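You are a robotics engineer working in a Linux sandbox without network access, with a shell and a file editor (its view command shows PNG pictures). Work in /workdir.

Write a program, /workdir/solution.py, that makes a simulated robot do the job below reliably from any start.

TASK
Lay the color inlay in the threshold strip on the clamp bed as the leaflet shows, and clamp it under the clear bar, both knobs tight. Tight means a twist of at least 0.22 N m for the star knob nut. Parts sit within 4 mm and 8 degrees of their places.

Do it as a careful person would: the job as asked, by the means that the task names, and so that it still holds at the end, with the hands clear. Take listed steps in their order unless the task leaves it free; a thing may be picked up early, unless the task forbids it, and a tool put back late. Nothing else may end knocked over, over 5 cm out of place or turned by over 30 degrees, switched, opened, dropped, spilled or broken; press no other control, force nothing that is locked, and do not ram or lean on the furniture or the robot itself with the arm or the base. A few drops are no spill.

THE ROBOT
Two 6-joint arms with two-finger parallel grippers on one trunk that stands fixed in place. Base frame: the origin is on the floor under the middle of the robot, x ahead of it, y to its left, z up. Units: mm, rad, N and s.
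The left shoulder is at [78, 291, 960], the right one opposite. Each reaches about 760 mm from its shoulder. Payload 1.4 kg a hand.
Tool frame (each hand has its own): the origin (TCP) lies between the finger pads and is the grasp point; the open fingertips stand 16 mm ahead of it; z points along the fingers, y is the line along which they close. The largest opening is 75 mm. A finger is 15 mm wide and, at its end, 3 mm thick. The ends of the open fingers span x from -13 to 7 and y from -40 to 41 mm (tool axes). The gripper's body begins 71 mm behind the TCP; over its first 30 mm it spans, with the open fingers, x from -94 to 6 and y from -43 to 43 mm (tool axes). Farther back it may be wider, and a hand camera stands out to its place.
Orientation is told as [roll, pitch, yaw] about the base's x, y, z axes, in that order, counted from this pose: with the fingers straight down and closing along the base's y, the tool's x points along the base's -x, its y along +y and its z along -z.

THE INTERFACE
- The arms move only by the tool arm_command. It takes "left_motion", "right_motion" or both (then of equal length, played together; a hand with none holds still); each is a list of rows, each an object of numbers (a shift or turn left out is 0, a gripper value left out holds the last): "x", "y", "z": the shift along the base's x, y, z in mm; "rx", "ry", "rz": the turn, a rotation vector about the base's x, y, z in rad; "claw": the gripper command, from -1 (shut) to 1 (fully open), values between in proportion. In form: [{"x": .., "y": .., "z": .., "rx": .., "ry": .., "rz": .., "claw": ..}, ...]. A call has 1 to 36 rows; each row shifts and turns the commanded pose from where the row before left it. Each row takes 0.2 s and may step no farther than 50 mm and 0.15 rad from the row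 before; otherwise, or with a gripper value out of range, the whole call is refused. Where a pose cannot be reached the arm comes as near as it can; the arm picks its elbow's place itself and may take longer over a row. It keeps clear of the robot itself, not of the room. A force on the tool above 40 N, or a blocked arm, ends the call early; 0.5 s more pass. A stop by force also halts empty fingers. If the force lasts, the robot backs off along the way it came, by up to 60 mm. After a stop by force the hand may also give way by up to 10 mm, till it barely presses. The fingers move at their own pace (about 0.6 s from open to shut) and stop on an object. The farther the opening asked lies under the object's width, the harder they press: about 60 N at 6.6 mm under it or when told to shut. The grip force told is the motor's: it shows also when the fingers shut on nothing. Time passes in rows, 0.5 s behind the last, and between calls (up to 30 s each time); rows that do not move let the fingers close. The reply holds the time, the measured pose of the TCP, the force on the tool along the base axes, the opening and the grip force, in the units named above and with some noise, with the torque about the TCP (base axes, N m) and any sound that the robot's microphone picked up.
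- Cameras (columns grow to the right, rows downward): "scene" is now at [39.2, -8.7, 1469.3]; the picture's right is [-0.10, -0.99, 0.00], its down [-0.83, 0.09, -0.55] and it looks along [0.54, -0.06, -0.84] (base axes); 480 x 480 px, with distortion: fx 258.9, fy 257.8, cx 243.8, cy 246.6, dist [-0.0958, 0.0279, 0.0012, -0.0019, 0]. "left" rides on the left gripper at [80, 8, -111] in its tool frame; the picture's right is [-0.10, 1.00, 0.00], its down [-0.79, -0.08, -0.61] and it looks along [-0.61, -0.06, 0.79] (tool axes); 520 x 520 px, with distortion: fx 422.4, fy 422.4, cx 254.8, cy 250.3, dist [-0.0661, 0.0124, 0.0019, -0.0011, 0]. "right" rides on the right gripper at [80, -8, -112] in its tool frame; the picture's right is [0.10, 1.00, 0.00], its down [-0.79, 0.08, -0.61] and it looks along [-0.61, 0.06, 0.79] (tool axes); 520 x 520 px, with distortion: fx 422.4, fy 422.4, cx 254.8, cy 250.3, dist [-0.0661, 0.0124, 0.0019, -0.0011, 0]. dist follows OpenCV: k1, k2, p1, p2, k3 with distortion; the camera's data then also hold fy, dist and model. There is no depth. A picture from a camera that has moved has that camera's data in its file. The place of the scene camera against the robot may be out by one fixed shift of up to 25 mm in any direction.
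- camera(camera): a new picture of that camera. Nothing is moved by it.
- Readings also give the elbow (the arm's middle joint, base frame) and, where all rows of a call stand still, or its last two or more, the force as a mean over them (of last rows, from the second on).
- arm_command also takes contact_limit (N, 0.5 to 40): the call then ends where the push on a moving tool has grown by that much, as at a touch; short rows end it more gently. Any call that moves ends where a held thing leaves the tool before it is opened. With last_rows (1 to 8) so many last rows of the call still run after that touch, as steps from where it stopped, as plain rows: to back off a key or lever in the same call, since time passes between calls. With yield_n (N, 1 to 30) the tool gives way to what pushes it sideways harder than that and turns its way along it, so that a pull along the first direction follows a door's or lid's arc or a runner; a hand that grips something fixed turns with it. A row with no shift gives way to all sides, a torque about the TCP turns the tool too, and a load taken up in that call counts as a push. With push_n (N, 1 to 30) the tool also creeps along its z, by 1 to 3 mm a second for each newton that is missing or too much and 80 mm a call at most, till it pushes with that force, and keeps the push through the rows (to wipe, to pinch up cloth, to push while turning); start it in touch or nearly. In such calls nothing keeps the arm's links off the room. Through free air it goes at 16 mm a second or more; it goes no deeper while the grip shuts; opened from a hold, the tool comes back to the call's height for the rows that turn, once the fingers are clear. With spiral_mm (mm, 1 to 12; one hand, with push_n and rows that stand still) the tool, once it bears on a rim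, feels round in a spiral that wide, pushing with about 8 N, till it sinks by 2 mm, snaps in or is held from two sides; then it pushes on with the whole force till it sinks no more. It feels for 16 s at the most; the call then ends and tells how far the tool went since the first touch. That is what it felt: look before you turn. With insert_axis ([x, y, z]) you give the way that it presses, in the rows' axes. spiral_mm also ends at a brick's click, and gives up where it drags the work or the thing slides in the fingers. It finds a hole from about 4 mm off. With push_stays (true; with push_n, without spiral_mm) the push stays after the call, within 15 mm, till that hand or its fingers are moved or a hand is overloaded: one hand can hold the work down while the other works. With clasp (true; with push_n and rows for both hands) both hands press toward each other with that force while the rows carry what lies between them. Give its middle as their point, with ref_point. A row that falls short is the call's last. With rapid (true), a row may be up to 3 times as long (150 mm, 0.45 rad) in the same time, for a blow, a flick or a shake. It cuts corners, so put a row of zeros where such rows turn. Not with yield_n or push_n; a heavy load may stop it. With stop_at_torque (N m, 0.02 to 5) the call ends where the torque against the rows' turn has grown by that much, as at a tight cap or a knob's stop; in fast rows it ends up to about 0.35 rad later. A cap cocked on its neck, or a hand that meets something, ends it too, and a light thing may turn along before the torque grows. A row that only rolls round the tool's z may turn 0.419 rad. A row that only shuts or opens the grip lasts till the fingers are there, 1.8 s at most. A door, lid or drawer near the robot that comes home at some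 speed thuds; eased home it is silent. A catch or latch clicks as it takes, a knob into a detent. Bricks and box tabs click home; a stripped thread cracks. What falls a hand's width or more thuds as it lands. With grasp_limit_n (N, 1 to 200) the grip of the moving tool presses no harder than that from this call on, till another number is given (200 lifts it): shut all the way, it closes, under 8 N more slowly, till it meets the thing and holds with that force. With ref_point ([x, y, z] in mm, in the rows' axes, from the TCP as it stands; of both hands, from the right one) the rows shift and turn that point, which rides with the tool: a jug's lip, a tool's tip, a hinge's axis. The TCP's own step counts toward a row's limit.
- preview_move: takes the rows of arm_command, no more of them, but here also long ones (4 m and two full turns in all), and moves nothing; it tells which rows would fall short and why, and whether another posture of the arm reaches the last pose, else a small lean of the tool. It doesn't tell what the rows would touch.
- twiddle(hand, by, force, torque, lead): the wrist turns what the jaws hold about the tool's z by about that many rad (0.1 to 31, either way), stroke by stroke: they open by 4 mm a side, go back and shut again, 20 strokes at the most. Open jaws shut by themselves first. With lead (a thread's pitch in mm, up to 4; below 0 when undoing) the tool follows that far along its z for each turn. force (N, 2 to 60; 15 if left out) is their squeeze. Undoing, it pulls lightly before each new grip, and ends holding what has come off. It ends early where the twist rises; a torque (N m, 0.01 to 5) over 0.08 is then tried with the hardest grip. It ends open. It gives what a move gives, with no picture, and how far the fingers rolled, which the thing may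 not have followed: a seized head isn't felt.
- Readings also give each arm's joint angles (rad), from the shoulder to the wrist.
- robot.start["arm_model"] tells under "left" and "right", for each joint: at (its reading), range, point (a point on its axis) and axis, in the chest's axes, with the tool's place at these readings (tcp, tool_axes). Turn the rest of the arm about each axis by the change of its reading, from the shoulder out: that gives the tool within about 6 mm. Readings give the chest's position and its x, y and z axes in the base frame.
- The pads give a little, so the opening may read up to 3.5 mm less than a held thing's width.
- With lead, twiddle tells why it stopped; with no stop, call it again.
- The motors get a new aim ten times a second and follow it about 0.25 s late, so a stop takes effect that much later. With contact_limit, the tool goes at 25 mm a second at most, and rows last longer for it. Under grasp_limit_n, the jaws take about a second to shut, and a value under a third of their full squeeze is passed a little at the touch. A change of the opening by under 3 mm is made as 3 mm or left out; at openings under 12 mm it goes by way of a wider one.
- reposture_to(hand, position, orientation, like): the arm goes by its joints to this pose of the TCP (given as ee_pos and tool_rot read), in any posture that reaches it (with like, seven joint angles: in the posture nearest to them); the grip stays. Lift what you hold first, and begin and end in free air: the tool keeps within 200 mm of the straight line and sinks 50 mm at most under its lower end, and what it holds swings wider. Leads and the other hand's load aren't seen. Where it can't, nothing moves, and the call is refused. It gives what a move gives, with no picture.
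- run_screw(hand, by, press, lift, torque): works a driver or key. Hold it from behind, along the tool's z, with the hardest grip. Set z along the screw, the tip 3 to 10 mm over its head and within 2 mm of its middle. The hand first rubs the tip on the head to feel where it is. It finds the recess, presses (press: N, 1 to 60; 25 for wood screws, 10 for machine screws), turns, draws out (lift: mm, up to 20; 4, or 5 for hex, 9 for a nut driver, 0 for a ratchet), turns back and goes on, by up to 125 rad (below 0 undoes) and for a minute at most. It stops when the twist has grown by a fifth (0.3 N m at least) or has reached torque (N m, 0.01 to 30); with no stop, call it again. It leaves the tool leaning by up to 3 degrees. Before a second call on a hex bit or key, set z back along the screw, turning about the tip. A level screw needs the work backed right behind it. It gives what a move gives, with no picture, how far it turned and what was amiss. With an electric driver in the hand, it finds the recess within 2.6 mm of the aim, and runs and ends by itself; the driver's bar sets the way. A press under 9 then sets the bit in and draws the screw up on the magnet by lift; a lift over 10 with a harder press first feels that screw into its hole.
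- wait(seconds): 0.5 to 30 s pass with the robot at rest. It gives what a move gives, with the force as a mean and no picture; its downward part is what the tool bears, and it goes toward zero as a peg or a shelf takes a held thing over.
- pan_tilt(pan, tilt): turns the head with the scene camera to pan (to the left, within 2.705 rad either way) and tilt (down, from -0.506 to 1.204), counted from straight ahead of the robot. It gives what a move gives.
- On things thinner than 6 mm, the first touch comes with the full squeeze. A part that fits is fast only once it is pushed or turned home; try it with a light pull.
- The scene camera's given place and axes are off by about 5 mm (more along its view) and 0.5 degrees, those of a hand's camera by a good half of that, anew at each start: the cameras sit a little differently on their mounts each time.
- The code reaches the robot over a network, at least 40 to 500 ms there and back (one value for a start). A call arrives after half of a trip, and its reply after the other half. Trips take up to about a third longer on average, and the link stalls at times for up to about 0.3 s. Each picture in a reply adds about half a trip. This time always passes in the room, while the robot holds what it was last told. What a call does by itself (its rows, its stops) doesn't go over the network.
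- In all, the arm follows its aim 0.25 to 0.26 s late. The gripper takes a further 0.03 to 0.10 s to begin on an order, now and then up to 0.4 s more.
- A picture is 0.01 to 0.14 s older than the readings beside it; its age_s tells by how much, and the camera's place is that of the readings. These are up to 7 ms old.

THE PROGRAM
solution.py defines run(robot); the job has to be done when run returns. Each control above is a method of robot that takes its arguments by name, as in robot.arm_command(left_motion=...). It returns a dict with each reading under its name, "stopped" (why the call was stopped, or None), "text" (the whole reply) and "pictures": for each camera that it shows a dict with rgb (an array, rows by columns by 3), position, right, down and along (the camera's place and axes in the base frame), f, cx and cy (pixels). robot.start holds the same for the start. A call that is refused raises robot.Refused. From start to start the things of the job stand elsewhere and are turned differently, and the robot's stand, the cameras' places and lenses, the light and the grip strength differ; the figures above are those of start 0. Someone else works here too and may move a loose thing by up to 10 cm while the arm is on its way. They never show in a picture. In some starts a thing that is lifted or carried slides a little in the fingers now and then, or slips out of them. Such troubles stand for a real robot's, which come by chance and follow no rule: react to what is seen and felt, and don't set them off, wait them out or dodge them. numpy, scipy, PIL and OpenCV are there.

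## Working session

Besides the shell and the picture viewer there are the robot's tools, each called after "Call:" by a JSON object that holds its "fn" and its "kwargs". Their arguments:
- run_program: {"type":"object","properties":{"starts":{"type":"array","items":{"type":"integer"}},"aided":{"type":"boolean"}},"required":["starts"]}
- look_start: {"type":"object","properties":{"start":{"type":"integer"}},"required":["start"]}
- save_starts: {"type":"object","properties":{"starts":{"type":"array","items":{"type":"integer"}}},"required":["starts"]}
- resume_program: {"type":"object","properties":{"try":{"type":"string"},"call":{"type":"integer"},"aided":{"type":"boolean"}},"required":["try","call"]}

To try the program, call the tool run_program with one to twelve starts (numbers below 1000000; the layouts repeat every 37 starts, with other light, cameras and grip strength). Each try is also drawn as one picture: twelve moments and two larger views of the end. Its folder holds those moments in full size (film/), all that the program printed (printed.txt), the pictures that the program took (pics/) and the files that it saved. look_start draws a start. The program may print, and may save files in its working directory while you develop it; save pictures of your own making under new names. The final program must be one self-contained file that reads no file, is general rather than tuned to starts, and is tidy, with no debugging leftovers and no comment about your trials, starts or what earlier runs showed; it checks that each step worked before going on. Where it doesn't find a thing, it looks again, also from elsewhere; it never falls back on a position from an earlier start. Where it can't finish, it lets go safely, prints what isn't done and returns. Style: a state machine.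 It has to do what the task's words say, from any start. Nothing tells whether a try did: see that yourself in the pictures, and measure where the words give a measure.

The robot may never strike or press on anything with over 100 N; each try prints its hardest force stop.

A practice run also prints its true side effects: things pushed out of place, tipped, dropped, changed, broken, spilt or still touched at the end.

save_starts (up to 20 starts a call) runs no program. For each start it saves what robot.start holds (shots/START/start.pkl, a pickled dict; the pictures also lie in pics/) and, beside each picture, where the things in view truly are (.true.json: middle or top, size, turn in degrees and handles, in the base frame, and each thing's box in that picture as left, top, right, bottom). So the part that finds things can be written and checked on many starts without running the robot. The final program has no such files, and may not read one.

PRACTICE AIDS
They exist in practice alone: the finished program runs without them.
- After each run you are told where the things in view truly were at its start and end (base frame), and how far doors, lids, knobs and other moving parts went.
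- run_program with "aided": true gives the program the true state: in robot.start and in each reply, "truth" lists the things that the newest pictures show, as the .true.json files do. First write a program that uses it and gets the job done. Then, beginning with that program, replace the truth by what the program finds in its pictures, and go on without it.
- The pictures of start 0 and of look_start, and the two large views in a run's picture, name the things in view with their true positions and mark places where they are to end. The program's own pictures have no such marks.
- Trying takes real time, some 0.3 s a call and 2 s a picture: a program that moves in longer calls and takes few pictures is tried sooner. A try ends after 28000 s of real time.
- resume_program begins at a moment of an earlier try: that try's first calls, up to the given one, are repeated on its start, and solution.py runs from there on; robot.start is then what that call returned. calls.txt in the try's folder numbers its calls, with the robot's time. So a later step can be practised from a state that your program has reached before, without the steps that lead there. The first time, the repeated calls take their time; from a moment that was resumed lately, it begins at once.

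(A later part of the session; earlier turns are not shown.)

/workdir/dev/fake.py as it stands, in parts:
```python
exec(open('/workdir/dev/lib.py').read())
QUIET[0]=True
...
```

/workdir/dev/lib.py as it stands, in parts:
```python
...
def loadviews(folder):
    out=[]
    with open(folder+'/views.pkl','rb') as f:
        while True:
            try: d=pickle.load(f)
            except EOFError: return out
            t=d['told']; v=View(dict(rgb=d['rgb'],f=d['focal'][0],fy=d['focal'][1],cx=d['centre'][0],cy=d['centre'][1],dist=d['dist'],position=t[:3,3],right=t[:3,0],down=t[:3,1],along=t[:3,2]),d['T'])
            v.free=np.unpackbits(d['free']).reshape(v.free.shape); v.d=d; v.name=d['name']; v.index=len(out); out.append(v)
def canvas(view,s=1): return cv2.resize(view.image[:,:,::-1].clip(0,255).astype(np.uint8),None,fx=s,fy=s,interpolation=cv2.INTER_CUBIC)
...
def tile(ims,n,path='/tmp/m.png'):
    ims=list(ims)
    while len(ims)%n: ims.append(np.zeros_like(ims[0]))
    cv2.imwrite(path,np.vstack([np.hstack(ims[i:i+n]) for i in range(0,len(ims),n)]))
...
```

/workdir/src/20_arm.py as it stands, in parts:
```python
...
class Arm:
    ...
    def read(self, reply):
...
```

```bash
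cd /workdir && n=$(grep -n "STATE FETCH" runs/052_start30/dbg.txt | head -1 | cut -d: -f1) && tail -n +$n runs/052_start30/dbg.txt | grep -v -E '^     (move|press)' | cut -c1-200 | head -150
```

```text
STATE FETCH ('bar', 0) call 525 t=1098 cpu=74 rss=226
STATE INSPECT ('bar', 0) call 525 t=1098 cpu=74 rss=226
look 105 left (0.97, 267) at [-37.1  66.2 128.7] moved [-0.2 -0.1  0.2  0.   0.  -0.1]
  inlay 0.92 574 [-0.5  0.4  0.   0.  -0.1  0. ]
  lies 1.0 41 ratio 0.77 slide 0.35
  lies 0.98 41 ratio 0.72 slide -0.08
  lies 0.95 40 ratio 0.8 slide -0.38
  lies 0.9 38 ratio 1.03 slide -0.11
  lies 0.98 41 ratio 0.52 slide 1.76
look 106 right (0.98, 275) at [-31.3 -64.7 135.3] moved [ 0.  -0.3  0.2 -0.  -0.  -0. ]
  inlay 0.94 599 [-0.5  0.4  0.   0.  -0.1  0. ]
  lies 1.0 41 ratio 0.94 slide 0.71
  lies 0.98 41 ratio 0.78 slide 0.32
  lies 0.93 39 ratio 0.89 slide -0.03
  lies 0.93 39 ratio 0.71 slide 0.86
  lies 0.93 39 ratio 0.65 slide 2.4
STATE CHOOSE ('bar', 0) call 531 t=1121 cpu=76 rss=226
STATE FIND ('bar', 0) call 531 t=1121 cpu=76 rss=226
STATE FETCH ('bar', 0) call 531 t=1121 cpu=76 rss=226
clasp 6.54 [-124.2    0.     6. ] 21.9 ['y0 l0 r-63', 'y180 l0 r50']
tow 9.87 left y-120 l0 r55 [163.8  96.7  17.4] y-120 l0 r35 [99.4 94.6 27.9]
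look 107 left (1.0, 66) at [126.7 128.1  64.2] moved [ 0.6  0.3  0.4 -0.  -0.   0.1]
  way 1 0.68 157 0.25 [174.7   7.4 -12.2] 0.05
  way 2 0.97 230 0.31 [168.9   9.9  -6. ] 9.85
  towed [-10.5   5.7 -13.    1.    3.2   0. ] [-1.4  0.  -4. ] False
look 108 right (0.99, 188) at [-41.   -9.7 195.2] moved [ 0.5  0.4  0.1  0.  -0.1  0. ]
slab bar 1.94 1.44 [165.  12.]
  way 1 0.37 66 0.0 [163.9   8.  -12. ] 0.0
  way 2 0.27 68 0.68 [169.7  10.5  -5.1] 8.77
look 109 left (1.0, 83) at [ 19.9 220.9 192.5] moved [ 0.2 -0.5  0.2 -0.1 -0.1 -0. ]
slab bar 1.95 1.44 [165.  12.]
  way 2 0.25 97 0.98 [169.9  10.4  -5.1] 9.11
look 110 right (0.98, 117) at [  -8.  -247.   193.2] moved [ 0.6 -0.2 -0.   0.1 -0.1 -0. ]
slab bar 1.94 1.44 [165.   9.]
  way 1 0.31 118 0.01 [164.6  10.4 -12. ] 0.0
  way 2 0.23 117 1.0 [170.8  10.2  -5.3] 9.13
look 111 right (0.96, 463) at [-143.   -14.8  236.6] moved [-0.2  0.2  0.2 -0.  -0.1 -0. ]
slab bar 1.94 1.44 [165.   9.]
  way 1 0.29 141 0.0 [164.1  10.5 -12. ] 0.01
  way 2 0.26 178 1.94 [170.9  10.2  -5.3] 10.07
look 112 left (1.0, 204) at [-89.3 248.6 235.7] moved [-0.2 -0.2  0.6 -0.  -0.  -0. ]
slab bar 1.94 1.44 [165.   9.]
  way 1 0.6 447 1.43 [171.4   9.9 -12. ] 0.01
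  way 2 0.27 235 3.24 [170.8  10.3  -5.3] 11.35
STATE FIND ('bar', 0) call 569 t=1229 cpu=84 rss=226
STATE FETCH ('bar', 0) call 569 t=1229 cpu=84 rss=226
STATE INSPECT ('bar', 0) call 569 t=1229 cpu=84 rss=226
look 113 left (0.96, 287) at [-40.8  64.6 127.9] moved [ 0.1 -0.1  0.4 -0.   0.  -0. ]
  inlay 0.67 379 [-0.5 -0.2 -0.2 -0.  -0.  -0. ]
  lies 0.95 39 ratio 0.56 slide 0.18
  lies 0.95 40 ratio 0.69 slide 2.0
  lies 0.95 40 ratio 0.42 slide 4.97
  lies 0.93 40 ratio 0.87 slide 4.74
  lies 0.95 40 ratio 0.58 slide 5.2
look 114 right (0.96, 281) at [-34.  -63.8 130.5] moved [-0.1  0.2 -0.2 -0.   0.   0. ]
  inlay 0.9 586 [-0.4  0.2 -0.2 -0.  -0.1  0. ]
  lies 1.0 41 ratio 0.94 slide 0.79
  lies 1.0 42 ratio 0.7 slide 0.48
  lies 0.93 39 ratio 0.89 slide 0.12
  lies 0.88 37 ratio 0.76 slide -0.18
  lies 0.98 41 ratio 0.74 slide 0.51
STATE CHOOSE ('bar', 0) call 574 t=1245 cpu=87 rss=226
STATE ADJUST ('bar', 0) call 574 t=1245 cpu=87 rss=226
plan blue piece right 6.33 y-90 l36 r0 [-0.5  8.2 52.3] 41.6
look 115 right (0.97, 148) at [ -1.3  12.1 101. ] moved [ 0.1  0.5  0.2 -0.  -0.1  0. ]
plan blue piece right 6.38 y-90 l36 r0 [-0.5  8.2 52.3] 41.6
  at grip [ 0.6 -0.7 -1.  -0.   0.  -0. ]
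  closed 29.4 [ 0.  -0.8  0.1 -0.   0.1 -0.1]
look 116 right (0.98, 136) at [-0.1  9.3 90.2] moved [ 0.1  0.4 -0.1 -0.  -0.   0. ]
  inlay 0.82 278 [-0.5  1.7  0.3 -0.   0.   0. ]
  lies 1.0 34 ratio 1.0 slide 3.54
STATE CHOOSE ('bar', 0) call 591 t=1276 cpu=89 rss=226
STATE ADJUST ('bar', 0) call 591 t=1276 cpu=89 rss=226
plan blue piece right 3.59 y-90 l36 r0 [ -0.5 -13.3  52.7] 41.6
look 117 right (0.99, 143) at [ -0.7 -11.4  94.4] moved [ 0.2 -0.  -0.1 -0.  -0.  -0. ]
plan blue piece right 3.6 y-90 l36 r0 [ -0.5 -13.3  52.7] 41.6
  at grip [-0.2  0.6  1.  -0.1  0.1  0.3]
  closed 29.4 [-0.4  0.7  1.7 -0.1  0.1  0.7]
look 118 right (0.99, 141) at [ -0.3 -12.4  94.3] moved [ 0.5 -0.4 -0.1 -0.  -0.  -0.1]
  inlay 0.97 336 [-0.5  0.5  0.3 -0.   0.  -0. ]
  lies 1.0 34 ratio 1.0 slide 2.27
STATE CHOOSE ('bar', 0) call 606 t=1299 cpu=91 rss=226
STATE FIND ('bar', 0) call 606 t=1299 cpu=91 rss=226
STATE FETCH ('bar', 0) call 606 t=1299 cpu=91 rss=226
STATE INSPECT ('bar', 0) call 606 t=1299 cpu=91 rss=226
look 119 left (0.97, 276) at [-37.6  63.3 128.5] moved [ 0.2 -0.1  0.2  0.   0.  -0.1]
  inlay 0.91 583 [-0.4  0.6  0.  -0.  -0.1  0. ]
  lies 0.9 37 ratio 0.67 slide 0.79
  lies 1.0 42 ratio 0.67 slide 2.21
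  lies 0.9 38 ratio 0.88 slide 3.53
  lies 0.93 39 ratio 0.98 slide 3.17
  lies 0.93 39 ratio 0.9 slide 3.19
look 120 right (0.94, 273) at [-33.7 -63.6 134.3] moved [ 0.2  0.   0.  -0.  -0.   0. ]
  inlay 0.91 590 [-0.5  0.3  0.3  0.  -0.1  0. ]
  lies 1.0 41 ratio 0.9 slide 0.79
  lies 1.0 42 ratio 0.74 slide 0.42
  lies 0.95 40 ratio 0.89 slide -0.0
  lies 0.93 39 ratio 0.77 slide 0.02
  lies 0.98 42 ratio 0.54 slide 3.25
STATE CHOOSE ('bar', 0) call 612 t=1322 cpu=94 rss=226
STATE FIND ('bar', 0) call 612 t=1322 cpu=94 rss=226
STATE FETCH ('bar', 0) call 612 t=1322 cpu=94 rss=226
clasp 4.69 [-124.4    0.     6.6] 23.99 ['y0 l0 r-55', 'y180 l0 r40']
look 121 left (1.0, 15) at [139.8 204.6  42.4] moved [0. 0. 0. 0. 0. 0.]
look 122 right (0.98, 46) at [ 103.4 -162.2   52.7] moved [ 0.9 -0.2  0.4 -0.  -0.1 -0. ]
  way 1 0.46 31 1.0 [170.    6.7 -12. ] 0.0
  way 2 0.36 32 0.03 [175.2   9.3  -5.9] 8.48
SETBACK the bar is not where it was
STATE RECOVER ('bar', 0) call 618 t=1345 cpu=97 rss=226
STATE CHOOSE ('bar', 0) call 622 t=1353 cpu=97 rss=226
STATE FIND ('bar', 0) call 622 t=1353 cpu=97 rss=226
look 123 right (0.99, 186) at [-42.7  -8.6 193.4] moved [ 0.2  0.2 -0.  -0.  -0.   0. ]
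slab bar 1.94 1.44 [162.  12.]
  way 2 0.28 71 0.7 [169.4  10.7  -5.1] 8.74
look 124 left (1.0, 84) at [ 19.4 221.2 195. ] moved [ 0.1 -0.2  0.3 -0.  -0.1 -0. ]
slab bar 1.95 1.44 [165.  12.]
  way 2 0.26 103 0.85 [169.7  10.2  -5.2] 8.91
look 125 right (0.97, 116) at [  -8.5 -246.6  193.4] moved [ 0.2 -0.  -0.   0.1 -0.1 -0. ]
slab bar 1.94 1.44 [165.   9.]
  way 1 0.3 114 0.04 [164.   10.2 -12. ] 0.02
  way 2 0.24 124 0.99 [170.9   9.9  -5.4] 9.09
look 126 right (0.97, 465) at [-142.6  -14.1  236.7] moved [-0.3  0.4  0.2 -0.  -0.   0. ]
slab bar 1.94 1.44 [165.   9.]
  way 1 0.29 145 0.03 [164.   10.4 -12. ] 0.02
  way 2 0.24 169 1.96 [170.9  10.   -5.4] 10.08
look 127 left (0.99, 198) at [-84.8 250.9 235.6] moved [-0.2 -0.1  0.6 -0.  -0.   0. ]
slab bar 1.94 1.44 [165.   9.]
  way 1 0.6 429 1.64 [171.3   9.6 -12. ] 0.01
  way 2 0.25 214 2.81 [170.8  10.   -5.3] 10.94
STATE FETCH ('bar', 0) call 636 t=1401 cpu=101 rss=226
STATE INSPECT ('bar', 0) call 636 t=1401 cpu=101 rss=226
look 128 left (0.94, 273) at [-40.   62.7 127.7] moved [ 0.   0.3 -0.2  0.   0.1 -0. ]
  inlay 0.84 483 [-0.6  0.5  0.1 -0.  -0.  -0. ]
  lies 0.88 36 ratio 0.7 slide 0.85
  lies 1.0 42 ratio 0.67 slide 2.23
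  lies 0.9 38 ratio 0.89 slide 2.27
  lies 0.88 37 ratio 0.98 slide 3.24
  lies 0.98 41 ratio 0.86 slide 3.32
look 129 right (0.96, 274) at [-32.2 -62.9 133.5] moved [-0.3  0.1 -0.4 -0.   0.1  0. ]
  inlay 0.93 596 [-0.6  0.3  0.3  0.  -0.1  0. ]
  lies 1.0 41 ratio 0.9 slide 0.74
  lies 1.0 42 ratio 0.74 slide 0.38
  lies 0.93 39 ratio 0.89 slide -0.0
  lies 0.93 39 ratio 0.77 slide 0.07
  lies 0.93 39 ratio 0.72 slide 2.45
STATE CHOOSE ('bar', 0) call 641 t=1417 cpu=103 rss=226
STATE FIND ('bar', 0) call 641 t=1417 cpu=103 rss=226
STATE FETCH ('bar', 0) call 641 t=1417 cpu=103 rss=226
clasp 4.69 [-124.4    0.     6.6] 23.99 ['y0 l0 r-55', 'y180 l0 r40']
look 130 left (1.0, 18) at [138.  203.3  41.8] moved [0. 0. 0. 0. 0. 0.]
```

```bash
cd /workdir && cat src/40_things.py | sed -n 1,180p
```

```text
# ----------------------------------------------------------------- the things of the job
# The bench frame has the base's axes, and its origin on the board under the middle of the bed.
# Each thing's own frame has its length along x and its origin in the middle of its underside.

BOARD_HEIGHT, TABLE = 752.0, -12.0
BED_TOP, STUD_TOP, STUD_PLACE, STUD_RADIUS = 20.0, 60.3, 152.3, 4.0
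STRIP_SIZE, GROOVE_SIZE = (264.0, 56.0, 12.0), (241.4, 30.6, 3.0)
GROOVE_FLOOR = STRIP_SIZE[2] - GROOVE_SIZE[2]
BAR_SIZE = (336.0, 34.0, 12.0)
PIECE_WIDTH, PIECE_HEIGHT, JOINT = 29.6, 12.1, 0.2
SLACK = GROOVE_SIZE[0] - 240 + 20 * JOINT
KNOB_HEIGHT, HUB_HEIGHT, HUB_RADIUS, LOBE_RADIUS, PITCH = 23.0, 11.3, 9.7, 19.4, 1.25
ACROSS = pose(R=rot_z(-math.pi / 2))
HALF_TURN = pose(R=rot_z(math.pi))

BED = Solid(box(92.5, 340.8, 3.4, BED_TOP - 1.8), 4.0, fillet=1.8)
BOARD = Solid(np.add(box(310.0, 800.0, TABLE, 0.0), (-20, 0, 0)), 6.0)
PINS = [Solid(lathe([(4, BED_TOP), (4, BED_TOP + 4.5), (2, BED_TOP + 7.8)], centre), 1.5)
        for centre in [(0, 136.9), (0, -136.9), *itertools.product((-32.7, 32.7), (-95.2, 95.2))]]
STUDS = [Solid(lathe([(STUD_RADIUS, BED_TOP), (STUD_RADIUS, STUD_TOP - 1.5), (3, STUD_TOP)], (0, y)), 2.0)
         for y in (STUD_PLACE, -STUD_PLACE)]

# The leaflet's pattern, in the order of laying: for the left half of the groove, each piece's
# middle and the ends of its far and near sides. The right half is the same, turned half round.
PATTERN = [
    ("black", -105, (-15, 15), (-15, 3)),
    ("pink", -84, (-6, 18), (-18, 6)),
    ("green", -60, (-6, 6), (-18, 18)),
    ("brown", -36, (-18, 18), (-6, 6)),
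    ("blue", -12, (-6, 18), (-18, 6)),
]

# Hues of level faces against the board's wood, and what is added on a side, over wood or table.
HUES = {
    "wood": (0, 0, -0.1), "shaded wood": (0.04, -0.12, -0.9), "table": (-0.15, 0.23, -0.15),
    "orange": (0.55, -0.4, -0.5), "white": (-0.13, 0.22, 0.3), "black": (-0.11, 0.21, -0.8),
    "pink": (0.1, 0.19, 0.0), "green": (-0.27, -0.12, -0.12), "brown": (0.2, -0.02, -0.45),
    "blue": (-0.36, 0.46, -0.26),
}
SHADES = np.array([(0.15, -0.2, -0.85), (0.02, -0.03, -0.85)])
HUE_WEIGHTS = np.array([1.0, 1.0, 0.3])


Jaw = collections.namedtuple("Jaw", "axis centre half_height shifts skews fit_to_lay")


class Kind:
    """The shape and colour of a loose part, the ways in which it can lie and the ways to grip it."""

    def __init__(self, name, colour, solids, downs, period, jaws, force):
        self.name, self.colour, self.solids, self.period = name, colour, solids, period
        self.jaws, self.force = jaws, force
        self.corners = np.vstack([solid.corners for solid in solids])
        self.height = self.corners[:, 2].max()
        self.radius = np.linalg.norm(self.corners[:, :2], axis=1).max()
        self.long, self.middle = self.radius > 50, self.height / 2 * UP
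        self.rim = np.vstack([self.corners, *(solid.points for solid in solids)])
        self.surface = np.vstack([self.corners[::1 + len(self.corners) // 20], self.rim[len(self.corners)::3]])
        self.edged, self.reversible = solids, False
        turns = np.cross(downs, -UP) + (1e-9, 0, 0)
        self.rests = rot_exp(unit(turns) * np.arccos(unit(downs) @ -UP)[:, None])
        ups = self.rests[:, 2]
        self.crowns = self.middle + 0.9 * ups * (ups @ (self.corners - self.middle).T).max(axis=1, keepdims=True)

    def likeness(self, colours, wood):
        """From 0 to 1, how well the colours suit some face of this kind."""
        off, misfits = (hues(colours) - wood - HUES[self.colour]) * HUE_WEIGHTS, []
        for shade in SHADES * HUE_WEIGHTS:
            depth = np.clip(off @ shade / (shade @ shade), -0.2, 1.3)
            misfits.append(((off - depth[..., None] * shade) ** 2).sum(-1))
        return np.exp(-(np.minimum(*misfits) / 0.17 ** 2) ** 2)


class Piece(Kind):
    def __init__(self, colour, middle, far, near):
        half, level = PIECE_WIDTH / 2, PIECE_HEIGHT / 2
        outline = np.array([(far[0], half), (far[1], half), (near[1], -half), (near[0], -half)], float)
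        outline[:, 0] += JOINT * np.array([1, -1, -1, 1])
        sides = unit((np.roll(outline, -1, axis=0) - outline) @ [(0, 1, 0), (-1, 0, 0)])
        period = math.pi if far[0] == -near[1] else math.tau
        centre = np.r_[max(far[0], near[0]) + min(far[1], near[1]), 0, 2 * level] / 2
        jaws = [Jaw(sides[0], centre, level, (-2.5, 0, 2.5), (0, 12, -12, 22, -22), True),
                Jaw(UP, centre, 12, (0,), (0, 15, -15, 30, -30), False)]
        # Slanted sides would squeeze out of a grip, unless one pad lies flat and the other on the corner opposite.
        for k in (1,) if period == math.pi else (1, 3):
            depths = (outline[k] - outline) @ sides[k, :2]
            across = np.r_[outline[depths.argmax()], 0] + depths.max() / 2 * sides[k]
            jaws.append(Jaw(sides[k], 0.8 * across * (period > math.pi) + level * UP, level, (0,), (0, 12, -12), False))
        reversible = far[0] == -far[1] and near[0] == -near[1]
        solid = Solid(prism(outline, 0, PIECE_HEIGHT), 3.0)
        super().__init__(colour + " piece", colour, [solid], [-UP, *[UP] * (not reversible), *sides], period, jaws, 14)
        self.reversible = reversible
        self.own_gap = (GROOVE_SIZE[0] - 240) / 2 + 2 * JOINT * (middle + 120) / 24
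        seat = pose((middle - self.own_gap, 0, GROOVE_FLOOR))
        self.seats = [seat, HALF_TURN @ seat]
        self.slant = (far[0] - near[0]) / (2 * half)


class Knob(Kind):
    def __init__(self):
        turns = degrees(-20, 20, 8)
        lobe = (LOBE_RADIUS - 1.9 + 1.9 * np.cos(6 * turns))[:, None] * np.stack([np.cos(turns), np.sin(turns)], axis=1)
        pair = np.array(prism([*lobe, *-lobe], HUB_HEIGHT, KNOB_HEIGHT - 1.1))
        star = [Solid(pair @ rot_z(turn), 4.0, beyond=16.3) for turn in degrees(0, 120, 60)]
        hub = Solid(lathe([(HUB_RADIUS, 0), (HUB_RADIUS, KNOB_HEIGHT)], sides=12), 30.0)
        jaws = [Jaw(rot_z(turn)[:, 0], (HUB_HEIGHT + 2) * UP, 6, (0,), (0, 12, -12), True)
                for turn in degrees(30, 150, 60)]
        downs = [-UP, UP, (0, 1, 0), (0, 0.88, -0.47)]
        super().__init__("knob", "black", [*star, hub], downs, math.pi / 3, jaws, 20)
        self.edged = star


class Slab(Kind):
    def __init__(self, name, colour, size, skews):
        jaws = [Jaw(np.eye(3)[1], size[2] / 2 * UP, size[2] / 2, np.arange(-120, 121, 20), skews, True)]
        super().__init__(name, colour, [Solid(box(*size[:2], 0, size[2]), 3.0)], [-UP], math.pi, jaws, 60)
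        self.size = size


class Strip(Slab):
    def __init__(self):
        super().__init__("strip", "white", STRIP_SIZE, (0, 8, -8))
        (length, width, height), (long, wide, _) = STRIP_SIZE, GROOVE_SIZE
        rims = [np.add(box(length, (width - wide) / 2, 0, height), (0, k * (width + wide) / 4, 0)) for k in (1, -1)]
        rims += [np.add(box((length - long) / 2, width, 0, height), (k * (length + long) / 4, 0, 0)) for k in (1, -1)]
        self.edged = [self.solids[0], Solid(box(long, wide, GROOVE_FLOOR, height), 3.1).hollowed()]
        self.solids = [Solid(corners, 1e3) for corners in (box(length, width, 0, GROOVE_FLOOR), *rims)]


def inward_of(seat):
    """The way from a seat toward the middle of the groove, in the strip's frame."""
    return -np.sign(seat[0, 3]) * np.eye(3)[0]


class Thing:
    """A loose part, with its pose on the bench where that is known and the grips that were tried on it.

    A laid piece has a seat in the strip's frame, as far out in the groove as it can get. It was last
    seen inward of that by a gap; with its kind's own gap, it is just where the leaflet shows it.
    """

    def __init__(self, kind):
        self.kind, self.T, self.last_place, self.laid = kind, None, None, False
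        self.seat, self.gap, self.tried, self.last_turn = np.eye(4), 0.0, [], np.zeros((3, 3))

    def forget(self):
        if self.T is not None:
            self.last_place, self.last_turn = self.middle, self.T[:3, :3]
        self.T, self.laid = None, False

    def found_at(self, T):
        """Takes up a pose. A piece on its side, whose two faces look the same, keeps the top that it had."""
        self.T, over = T, T @ pose(self.kind.height * UP, rot_y(math.pi))
        if self.kind.reversible and abs(T[2, 2]) < 0.5 and np.sum((over - T)[:3, :3] * self.last_turn) > 0:
            self.T = over

    @property
    def middle(self):
        return apply(self.T, self.kind.middle)

    @property
    def in_strip(self):
        return shifted(self.seat, max(self.gap, 0) * inward_of(self.seat))


PIECES = [Piece(*row) for row in PATTERN]
KNOB, STRIP, BAR = Knob(), Strip(), Slab("bar", None, BAR_SIZE, range(-30, 31, 6))

# One finger, with y counted outward from its pad.
FINGER_OUTER = np.array([[5.64, 3.22, 13.17], [5.84, 7.55, -11.96], [6.13, 24.87, -53.99]])
FINGER_INNER = np.array([[-7.49, -0.52, 12.38], [-51.3, 2.24, -35.8]])
FINGER_TIP = np.array([[4.22, 0.21, 16.97], [4.92, 2.03, 18.02]])
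FINGER_LENGTH, FINGER_EDGE, HEEL = 17.0, 6.0, (-93.0, 0.0, -54.0)


def both_fingers(points, opening):
    points = np.asarray(points, float) + (0, opening / 2, 0)
    return points, points * (1, -1, 1)
```

```bash
cd /workdir && python3 - <<'E'
exec(open('dev/lib.py').read())
V=loadviews('runs/052_start30')
ims=[]
for k in (107,108,109,112,121,122):
    im=canvas(V[k],1.3); cv2.putText(im,str(k),(5,20),0,0.7,(0,255,0),2); ims.append(im)
tile(ims,3)
E
```

```text
(no output)
```

View /tmp/m.png

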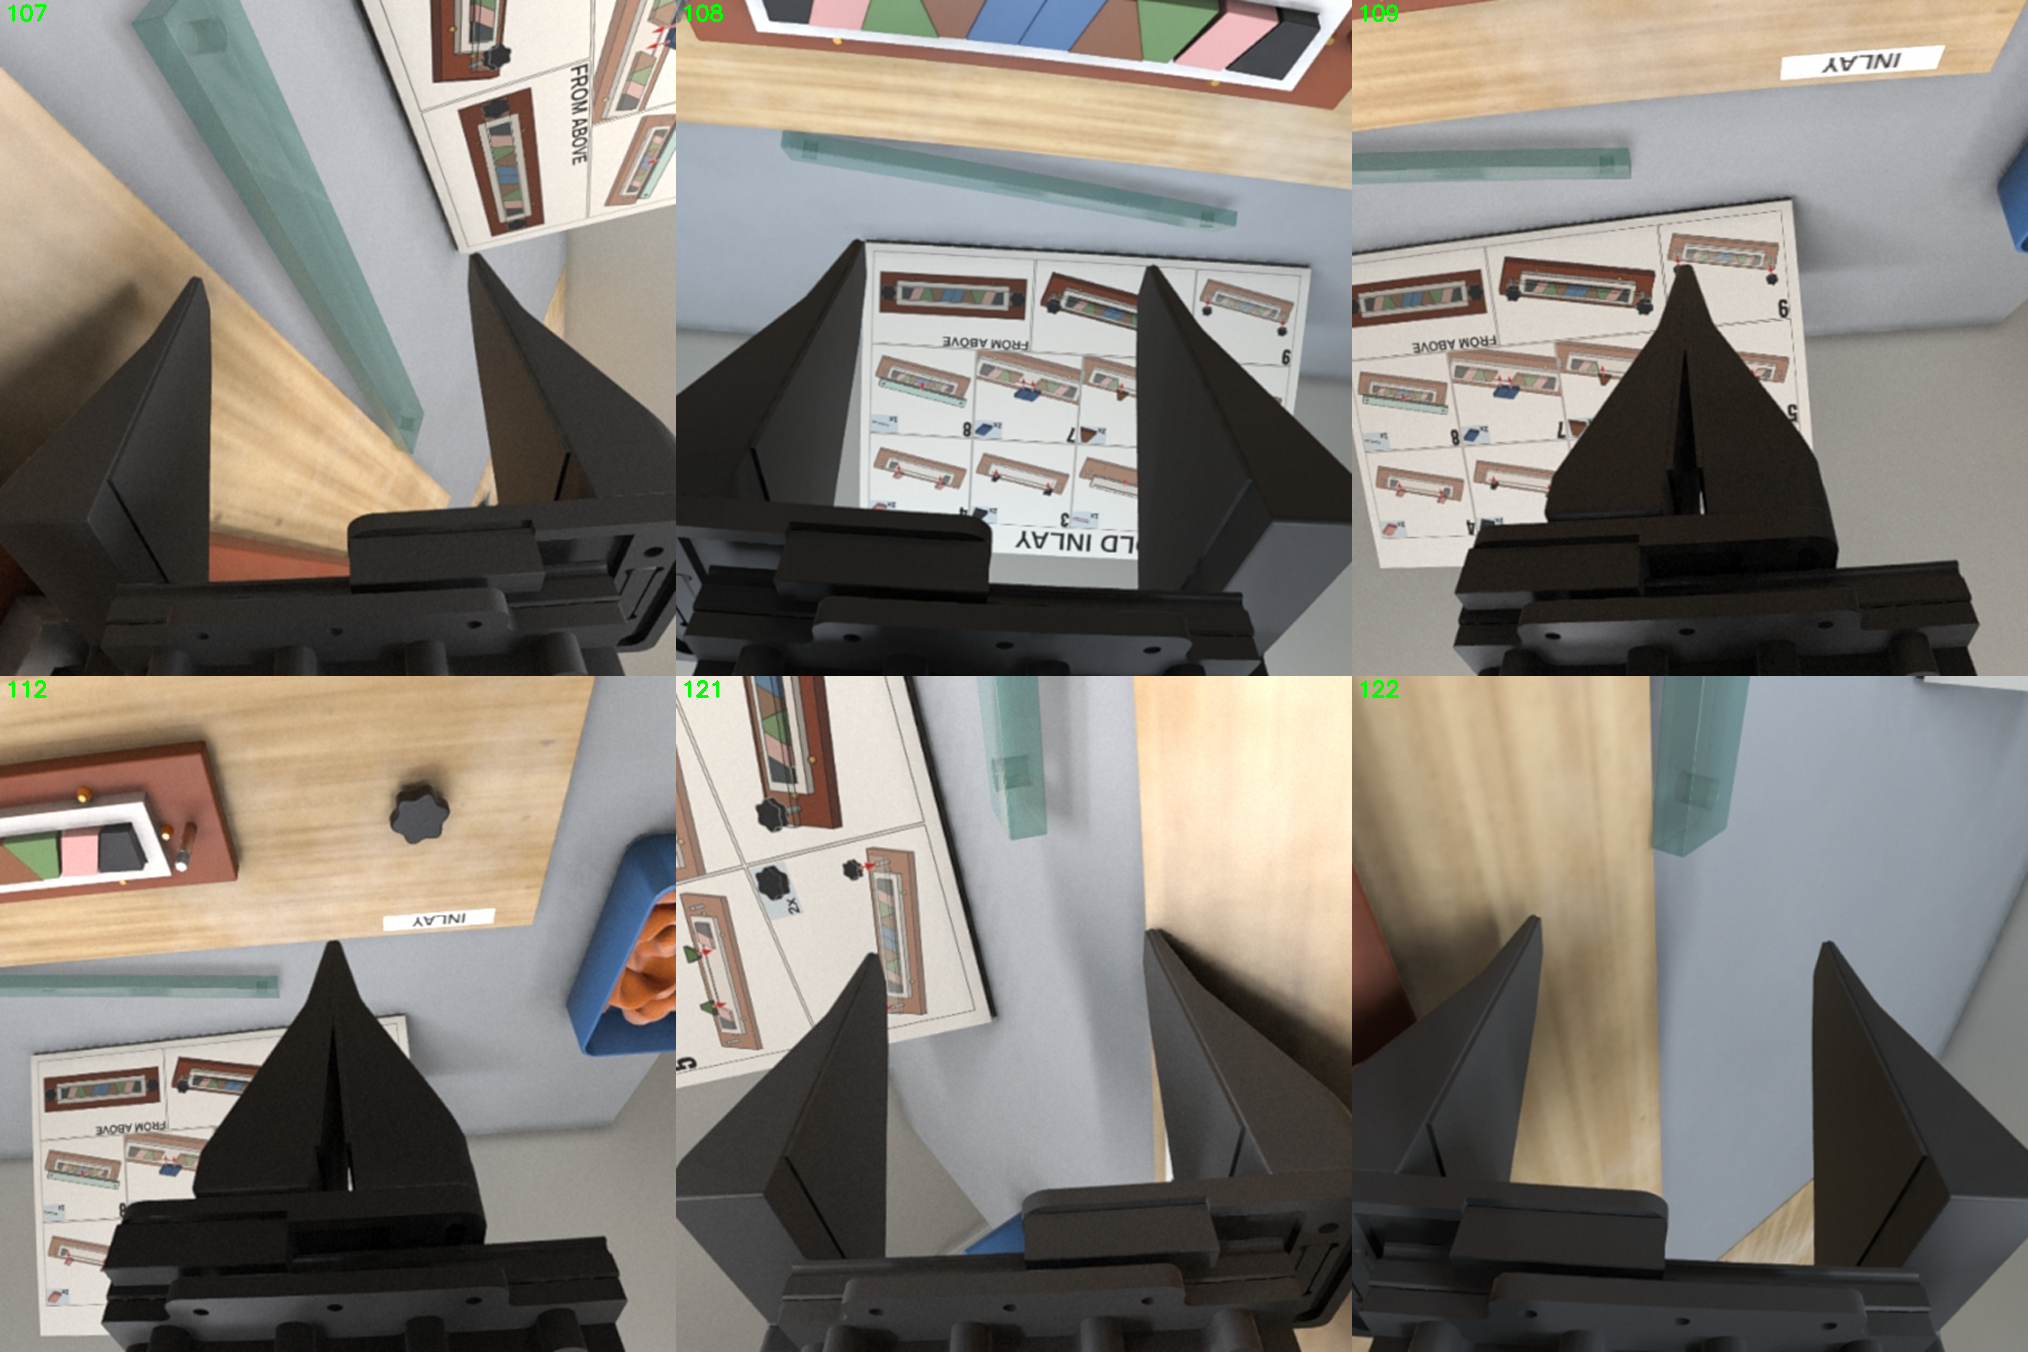

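```bash
cd /workdir && sed -n 862,890p runs/052_start30/dbg.txt | cut -c1-220; echo ....; sed -n 1100,1120p runs/052_start30/dbg.txt | cut -c1-220; cat src/50_fit.py
```

```text
  way 2 0.26 178 2.26 [170.6  10.3  -5.3] 10.4
look 136 left (0.99, 199) at [-89.1 247.9 234.2] moved [-0.1  0.   0.5 -0.  -0.   0. ]
slab bar 1.94 1.44 [165.   9.]
  way 1 0.6 424 1.47 [171.4   9.8 -12. ] 0.01
  way 2 0.27 227 3.17 [170.4  10.2  -5.4] 11.41
STATE FETCH ('bar', 0) call 664 t=1490 cpu=110 rss=226
STATE INSPECT ('bar', 0) call 664 t=1490 cpu=110 rss=226
look 137 left (0.96, 280) at [-39.8  62.8 128.7] moved [ 0.   0.1  0.3  0.  -0.  -0. ]
  inlay 0.88 574 [-0.6  0.6  0.2 -0.  -0.1 -0. ]
  lies 0.9 37 ratio 0.71 slide 0.86
  lies 0.98 41 ratio 0.78 slide 2.25
  lies 0.93 39 ratio 0.83 slide 2.24
  lies 0.86 36 ratio 1.1 slide 3.15
  lies 0.95 40 ratio 0.9 slide 3.25
look 138 right (0.97, 273) at [-32.9 -62.9 132.9] moved [ 0.1  0.  -0.  -0.  -0.   0. ]
  inlay 0.93 600 [-0.5  0.3  0.2  0.  -0.1  0. ]
  lies 1.0 41 ratio 0.9 slide 0.74
  lies 1.0 42 ratio 0.74 slide 0.34
  lies 0.93 39 ratio 0.93 slide -0.02
  lies 0.93 39 ratio 0.77 slide 0.66
  lies 0.93 39 ratio 0.69 slide 2.42
STATE CHOOSE ('bar', 0) call 669 t=1506 cpu=113 rss=226
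STATE FIND ('bar', 0) call 669 t=1506 cpu=113 rss=226
STATE FETCH ('bar', 0) call 669 t=1506 cpu=113 rss=226
clasp 4.74 [-124.4    0.     6.6] 23.99 ['y0 l0 r-58', 'y180 l0 r40']
   STOPPED stopped in row 20 (left hand): the force on the tool passed its limit at 40 N (the readings are from after the stop); the commanded pose is now the measured one
SETBACK a move was stopped in row 20 (left hand): the force on the tool passed its limit at 40 N (the readings are from after the stop); the commanded pose is now the measured one
STATE RECOVER ('bar', 0) call 670 t=1514 cpu=115 rss=226
     move [-2.6 -4.1  0.6 -0.3 -0.1 -0.4] sag [ 0.7 -1.8 -3.4  3.2  3.7  1. ] [1.9 9.5 4.6 4.6 5.5 2.8]
....
look 177 left (0.96, 274) at [-38.8  60.7 128.3] moved [-0.1 -0.4  0.1 -0.   0.  -0.1]
  inlay 0.86 497 [-0.6  0.3  0.1 -0.  -0.  -0. ]
  lies 0.8 33 ratio 1.0 slide 0.65
  lies 0.98 41 ratio 0.78 slide 2.07
  lies 0.93 39 ratio 0.75 slide 2.05
  lies 0.88 37 ratio 0.98 slide 3.03
  lies 0.88 37 ratio 1.0 slide 2.8
look 178 right (0.96, 266) at [-31.6 -63.8 134.8] moved [-0.1 -0.  -0.1  0.   0.  -0. ]
  inlay 0.94 605 [-0.5  0.2  0.1  0.  -0.1  0. ]
  lies 1.0 41 ratio 0.99 slide 0.78
  lies 0.98 41 ratio 0.82 slide 0.43
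  lies 0.95 40 ratio 0.93 slide 0.02
  lies 0.93 39 ratio 0.71 slide 0.09
  lies 1.0 42 ratio 0.63 slide 2.5
STATE CHOOSE ('bar', 0) call 797 t=1917 cpu=156 rss=226
STATE FIND ('bar', 0) call 797 t=1917 cpu=156 rss=226
STATE FETCH ('bar', 0) call 797 t=1917 cpu=156 rss=226
clasp 4.71 [-124.4    0.     6.6] 23.99 ['y0 l0 r-55', 'y180 l0 r40']
   STOPPED stopped in row 21 (left hand): the force on the tool passed its limit at 40 N (the readings are from after the stop); the commanded pose is now the measured one
SETBACK a move was stopped in row 21 (left hand): the force on the tool passed its limit at 40 N (the readings are from after the stop); the commanded pose is now the measured one
STATE RECOVER ('bar', 0) call 798 t=1926 cpu=159 rss=226


# ----------------------------------------------------------------- fitting shapes to pictures

Fit = collections.namedtuple("Fit", "T information share count")


def spread(*sigmas):
    return np.diag(np.array(sigmas, float) ** 2)


def in_axes(R, doubt):
    return np.kron(np.eye(2), R) @ doubt @ np.kron(np.eye(2), R.T)


def narrowing(reach):
    return [*np.geomspace(reach, 2, 1 + int(math.log2(reach))), 2]


def fit_edges(views, T, outline, doubt, reaches, centre=None):
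    """Moves a shape from pose T until its outline lies on the edges in the pictures.

    outline(view, eye, reach) yields (points, tangents, outward directions, likeness) in the shape's
    frame. doubt is the covariance of the pose about centre. The share of the fit is the part of
    the outline in sight that found its edge.
    """
    centre, prior = T if centre is None else centre, np.linalg.inv(doubt)
    information, share, count = np.zeros((6, 6)), 0.0, 0
    for reach in reaches:
        matches, expected = [], 0
        for view in views:
            eye = apply(inverse(T), view.T[:3, 3])
            for points, tangents, out, likeness in outline(view, eye, reach):
                points, lines, strength = find_edges(view, T, points, tangents, out, reach, likeness)
                expected += len(points)
                matches.append((view.T, points[strength > 6], lines[strength > 6]))
        if sum(len(points) for _, points, _ in matches) < 6:
            return Fit(T, np.zeros((6, 6)), 0.0, 0)
        for _ in range(4):
            errors, slopes = [], []
            for camera, points, lines in matches:
                e, J = edge_errors(inverse(camera) @ T, points, lines)
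                errors.append(e)
                slopes.append(J @ np.kron(np.eye(2), camera[:3, :3].T))
            e, J = np.concatenate(errors), np.vstack(slopes)
            w = 1 / (1 + (e / max(0.6, reach / 3)) ** 2) / max(1.8, reach / 3) ** 2
            information = J.T @ (J * w[:, None])
            T = nudged(T, -np.linalg.solve(information + prior, J.T @ (w * e) + prior @ offset(T, centre)))
        count = int((abs(e) < 1.2).sum())
        share = count / expected
    return Fit(T, information, share, count)


DIRECTIONS = np.stack([np.cos(degrees(0, 345, 15)), np.sin(degrees(0, 345, 15))])


def extent(points):
    """How far a cloud of picture points reaches in each direction."""
    return (points @ DIRECTIONS).max(axis=-2)


class Blob:
    """A patch of one colour, by its extent on the camera's undistorted picture plane."""

    def __init__(self, view, mask):
        contour = max(cv2.findContours(mask, cv2.RETR_EXTERNAL, cv2.CHAIN_APPROX_NONE)[0], key=len)
        self.view, self.mask, self.area = view, mask, int(mask.sum())
        rim = contour[:, 0].astype(float)
        reach = view.rays(rim)[:, :2] @ DIRECTIONS * view.focal[0]
        self.extent = reach.max(axis=0) + 0.4
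        self.whole = view.is_free(rim[reach.argmax(axis=0)] + 3 * DIRECTIONS.T, 1)
        self.middle = np.argwhere(mask).mean(axis=0)[::-1]

    def errors(self, corners, T):
        """By how many pixels the shape at T oversteps the patch; where that is cut off, only falling short counts."""
        local = apply(inverse(self.view.T) @ T, corners)
        over = extent(local[..., :2] / np.maximum(local[..., 2:], 10)) * self.view.focal[0] - self.extent
        return np.where(self.whole, over, np.minimum(over, 0))

    def fit(self, corners, T, doubt):
        root = np.linalg.cholesky(doubt)

        def residuals(z):
            return np.r_[self.errors(corners, nudged(T, root @ z)) / 1.5, z]

        best = least_squares(residuals, np.zeros(6), loss="soft_l1", max_nfev=25)
        return nudged(T, root @ best.x), best.cost


def blobs(view, mask, smallest):
    mask = cv2.morphologyEx(mask.astype(np.uint8) & view.free, cv2.MORPH_OPEN, np.ones((3, 3), np.uint8))
    count, labels, stats, _ = cv2.connectedComponentsWithStats(mask, connectivity=4)
    found = [Blob(view, (labels == k).astype(np.uint8)) for k in range(1, count) if stats[k, 4] >= smallest]
    return sorted(found, key=lambda blob: -blob.area)


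def finger_outline(opening):
    shares = np.linspace(0.15, 0.85, 12)
    edges = [(*FINGER_OUTER[:2], (0, 1, 0), shares), (*FINGER_OUTER[1:], (0, 1, 0), shares),
             (*FINGER_INNER, (0, -1, 0), shares), (*FINGER_TIP, (0, 0, 1), (0.4, 0.6))]
    points = np.vstack([between(a, b, s) for a, b, _, s in edges])
    tangents = np.vstack([np.tile(unit(b - a), (len(s), 1)) for a, b, _, s in edges])
    out = np.vstack([np.tile(o, (len(s), 1)) for _, _, o, s in edges])

    def darker_inside(inside, outside):
        return np.clip((outside.sum(-1) - inside.sum(-1)) / 150, 0, 1) * (inside.max(-1) < 110)

    parts = [np.vstack(both_fingers(a, w)) for a, w in ((points, opening), (tangents, 0), (out, 0))]
    return lambda view, eye, reach: [(*parts, darker_inside)]


def find_mount(arm, picture):
    """Where the camera sits on the hand, from where it sees the open fingers."""
    view = View(picture, np.eye(4))
    doubt = spread(3, 3, 3, 0.002, 0.002, 0.002)
    fit = fit_edges([view], inverse(arm.told_mount), finger_outline(arm.opening), doubt, (22, 14, 8, 4, 3))
    return inverse(fit.T), fit.share


def hide_fingers(view, arm):
    covered = np.zeros_like(view.free)
    finger = np.vstack([FINGER_TIP, FINGER_OUTER, [(6, 32, -70), (-60, 2, -60)], FINGER_INNER[::-1]])
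    for corners in both_fingers(finger, arm.opening):
        cv2.fillPoly(covered, [np.int32(view.pixels(apply(inverse(arm.mount), corners)))], 1)
    covered[372:] = 1
    view.free = 1 - cv2.dilate(covered, np.ones((9, 9), np.uint8))
```

```bash
cd /workdir && python3 - <<'E'
exec(open('dev/lib.py').read())
V=loadviews('runs/052_start30')
for v in V: 
    v.wood=None
print(len(V))
import inspect
print(open('src/30_view.py').read())
E
cat dev/fake.py
```

```text
183


# ----------------------------------------------------------------- pictures

TINT = np.array([-0.837, -0.546, 0.0])


def hues(colour):
    """Red and blue against green, and the brightness of green, all as logarithms."""
    logs = np.log(colour + 4)
    return np.stack([logs[..., 0] - logs[..., 1], logs[..., 2] - logs[..., 1], logs[..., 1]], axis=-1)


class View:
    """One picture, with the pose of its camera and the pixels that the hand leaves free."""

    def __init__(self, picture, T=None):
        self.image = picture["rgb"].astype(np.float32)
        self.size = self.image.shape[1::-1]
        self.focal = np.array([picture["f"], picture.get("fy", picture["f"])], float)
        self.centre = np.array([picture["cx"], picture["cy"]], float)
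        self.dist = np.array(picture.get("dist", np.zeros(5)), float)
        u, _, vt = np.linalg.svd(np.array([picture["right"], picture["down"], picture["along"]], float).T)
        self.told = pose(picture["position"], u @ vt)
        self.T = self.told if T is None else T
        self.free = np.ones(self.image.shape[:2], np.uint8)
        self.wood, self.untinted, self.glare = None, 0.0, 255.0

    def tint(self, colours):
        """The green that the clear bar adds to both wood and table; where red is overexposed, it is feigned."""
        return (hues(colours) @ TINT - self.untinted) * (colours[..., 0] < self.glare)

    def pixels(self, local):
        """Pixels of points in the camera's frame; those out of sight land far outside."""
        depth = np.maximum(local[..., 2], 1e-3)
        x, y = np.clip(local[..., 0] / depth, -1.6, 1.6), np.clip(local[..., 1] / depth, -1.6, 1.6)
        k1, k2, p1, p2, k3 = self.dist
        r2 = x * x + y * y
        k = 1 + r2 * (k1 + r2 * (k2 + r2 * k3))
        bent = [x * k + 2 * p1 * x * y + p2 * (r2 + 2 * x * x), y * k + p1 * (r2 + 2 * y * y) + 2 * p2 * x * y]
        return np.stack(bent, axis=-1) * self.focal + self.centre

    def project(self, points):
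        return self.pixels(apply(inverse(self.T), points))

    def rays(self, pixels):
        """Sight lines in the camera's frame, scaled to a depth of one."""
        K = np.array([[self.focal[0], 0, self.centre[0]], [0, self.focal[1], self.centre[1]], [0, 0, 1]])
        flat = cv2.undistortPoints(np.array(pixels, float).reshape(-1, 1, 2), K, self.dist).reshape(-1, 2)
        return np.c_[flat, np.ones(len(flat))]

    def on_level(self, pixels, z):
        d = self.rays(pixels) @ self.T[:3, :3].T
        return self.T[:3, 3] + d * ((z - self.T[2, 3]) / np.minimum(d[:, 2], -1e-3))[:, None]

    def is_free(self, pixels, border=4):
        u, v = np.moveaxis(np.rint(pixels).astype(int), -1, 0)
        inside = (u >= border) & (v >= border) & (u < self.size[0] - border) & (v < self.size[1] - border)
        return inside & (self.free[v * inside, u * inside] > 0)

    def sample(self, pixels, image=None):
        at = np.asarray(pixels, np.float32)
        image = self.image if image is None else image
        return cv2.remap(image, at[..., 0], at[..., 1], cv2.INTER_LINEAR, borderMode=cv2.BORDER_REPLICATE)


def edge_points(solid, eye, creases=False, grazing=0.0):
    """The outline of a solid as seen from eye: points, tangents and outward directions.

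    A face that is turned to the eye by less than grazing mirrors what is round it, and counts as hidden.
    """
    sight = unit(solid.points - eye)
    least, most = np.sort([-(face * sight).sum(1) for face in (solid.face_a, solid.face_b)], axis=0)
    keep = (most > grazing) & ((least <= grazing) | creases & (least > 0.15))
    out = unit(np.cross(solid.tangents, sight))
    out *= np.where((out * (solid.face_a + solid.face_b)).sum(1) < 0, -1, 1)[:, None]
    points = solid.points + solid.fillet * out
    return points[keep], solid.tangents[keep], out[keep]


def find_edges(view, T, points, tangents, out, reach, likeness=None, gap=2.5):
    """Searches across each model edge point for the picture's edge.

    Returns the points that were in sight, the lines found (in the camera's frame, scaled so that
    line . point / depth is a distance in pixels) and the strength of each edge.
    """
    M = inverse(view.T) @ T
    at = view.pixels(apply(M, points))
    along = unit(view.pixels(apply(M, points + 0.2 * tangents)) - at)
    across = along[:, ::-1] * [1, -1]
    across *= np.where((across * (view.pixels(apply(M, points + 0.2 * out)) - at)).sum(1) < 0, -1, 1)[:, None]
    seen = view.is_free(at) & (apply(M, points)[:, 2] > 20)
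    if not seen.any():
        return np.zeros((0, 3)), np.zeros((0, 3)), np.zeros(0)
    points, at, along, across = points[seen], at[seen], along[seen], across[seen]
    pad = int(2 * gap)
    steps = np.arange(-int(2 * reach) - pad, int(2 * reach) + pad + 1) / 2
    probes = at[:, None] + steps[:, None] * across[:, None]
    profile = sum(view.sample(probes + k * along[:, None]) for k in (-1.5, -0.5, 0.5, 1.5)) / 4
    n = len(steps)
    slope = np.linalg.norm(profile[:, pad + 2:n - pad + 2] - profile[:, pad - 2:n - pad - 2], axis=2)
    score = np.minimum(slope, 40 + 0.15 * slope) * view.is_free(probes[:, pad:-pad], 2)
    if likeness is not None:
        score = score * likeness(profile[:, :-2 * pad], profile[:, 2 * pad:])
    score[:, 1:-1] *= (slope[:, 1:-1] >= slope[:, :-2]) & (slope[:, 1:-1] >= slope[:, 2:])
    steps = steps[pad:-pad]
    best = 1 + np.argmax((score * np.exp(-0.5 * (steps / reach) ** 2))[:, 1:-1], axis=1)
    rows = np.arange(len(best))
    before, peak, after = (slope[rows, best + k] for k in (-1, 0, 1))
    fine = np.clip(0.25 * (before - after) / np.minimum(before - 2 * peak + after, -1e-6), -0.25, 0.25)
    found = at + (steps[best] + fine)[:, None] * across
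    lines = np.cross(view.rays(found), view.rays(found + along))
    lines *= view.focal[0] / np.linalg.norm(lines[:, :2], axis=1, keepdims=True)
    return points, lines, score[rows, best]


def edge_errors(M, points, lines):
    """Pixel distances of model points from their lines, and the derivatives by nudged(M, x)."""
    arm = points @ M[:3, :3].T
    local = arm + M[:3, 3]
    errors = (lines * local).sum(1) / local[:, 2]
    slope = (lines - errors[:, None] * UP) / local[:, 2:]
    return errors, np.c_[slope, np.cross(arm, slope)]

exec(open('/workdir/dev/lib.py').read())
QUIET[0]=True
_v=loadviews('/workdir/runs/009_start0'); MOUNTS={x.name:x.d['mount'] for x in _v[1:]}
KN={'star':KNOB,'grooved':STRIP,'clear':BAR,**{p.colour:p for p in PIECES}}
def fake_bench(s):
    class R: start=pickle.load(open(f'/workdir/shots/{s}/start.pkl','rb'))
    b=Bench(R)
    for a in b.arms: a.mount=MOUNTS[a.name]; a.model=Calibration(a.side,inverse(pose([*BEDS[s],752])))
    for t in truth(s):
        n=t['name'].split()[0]
        if n not in KN: continue
        k=KN[n]; th=[x for x in b.all_of(k) if x.T is None][0]
        yaw=np.radians(t['yaw']+(180 if n in('brown','green','black') else 0))
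        if t['tilt']<60: T,_=lyings(k,t['p']*[1,1,0],[0],[yaw],degrees(3,46,1))
        else: T,_=lyings(k,t['p']*[1,1,0],range(1,len(k.rests)),yaw+degrees(-30,30,3),[])
        sc=np.array([abs(np.degrees(tilt(x))-t['tilt'])+abs(apply(x,k.middle)[2]-t['p'][2]) for x in T])
        th.T=T[sc.argmin()]
    return b
def desc(T):
    y=T[:3,1]; yaw=np.arctan2(-y[0],y[1]); roll=np.arcsin(y[2]); z=(rot_z(yaw)@rot_x(roll)).T@T[:3,2]
    return 'y%d l%d r%d'%tuple(np.rint(np.degrees([yaw,np.arctan2(-z[0],-z[2]),roll])))
def snap_bench(run,call):
    s=int(run.split('start')[1]); b=fake_bench(s%37 if s%37<20 else 0)
    with open(f'/workdir/runs/{run}/snaps.pkl','rb') as f:
        while True:
            n,d=pickle.load(f)
            if n==call: break
    b.bed_redness,b.light=d["red"],d.get("light") or {k:(w,w@TINT-0.02,240.) for k,w in d["wood"].items()}
    for t,x in zip(b.things,d["things"]): t.__dict__.update(x)
    for a,x in zip(b.arms,d["arms"]):
        a.model.__dict__.update(x["model"]); a.lag.__dict__.update(x["lag"]); a.__dict__.update(x["own"]); a.held=None if x["held"] is None else b.things[x["held"]]
    return b
```

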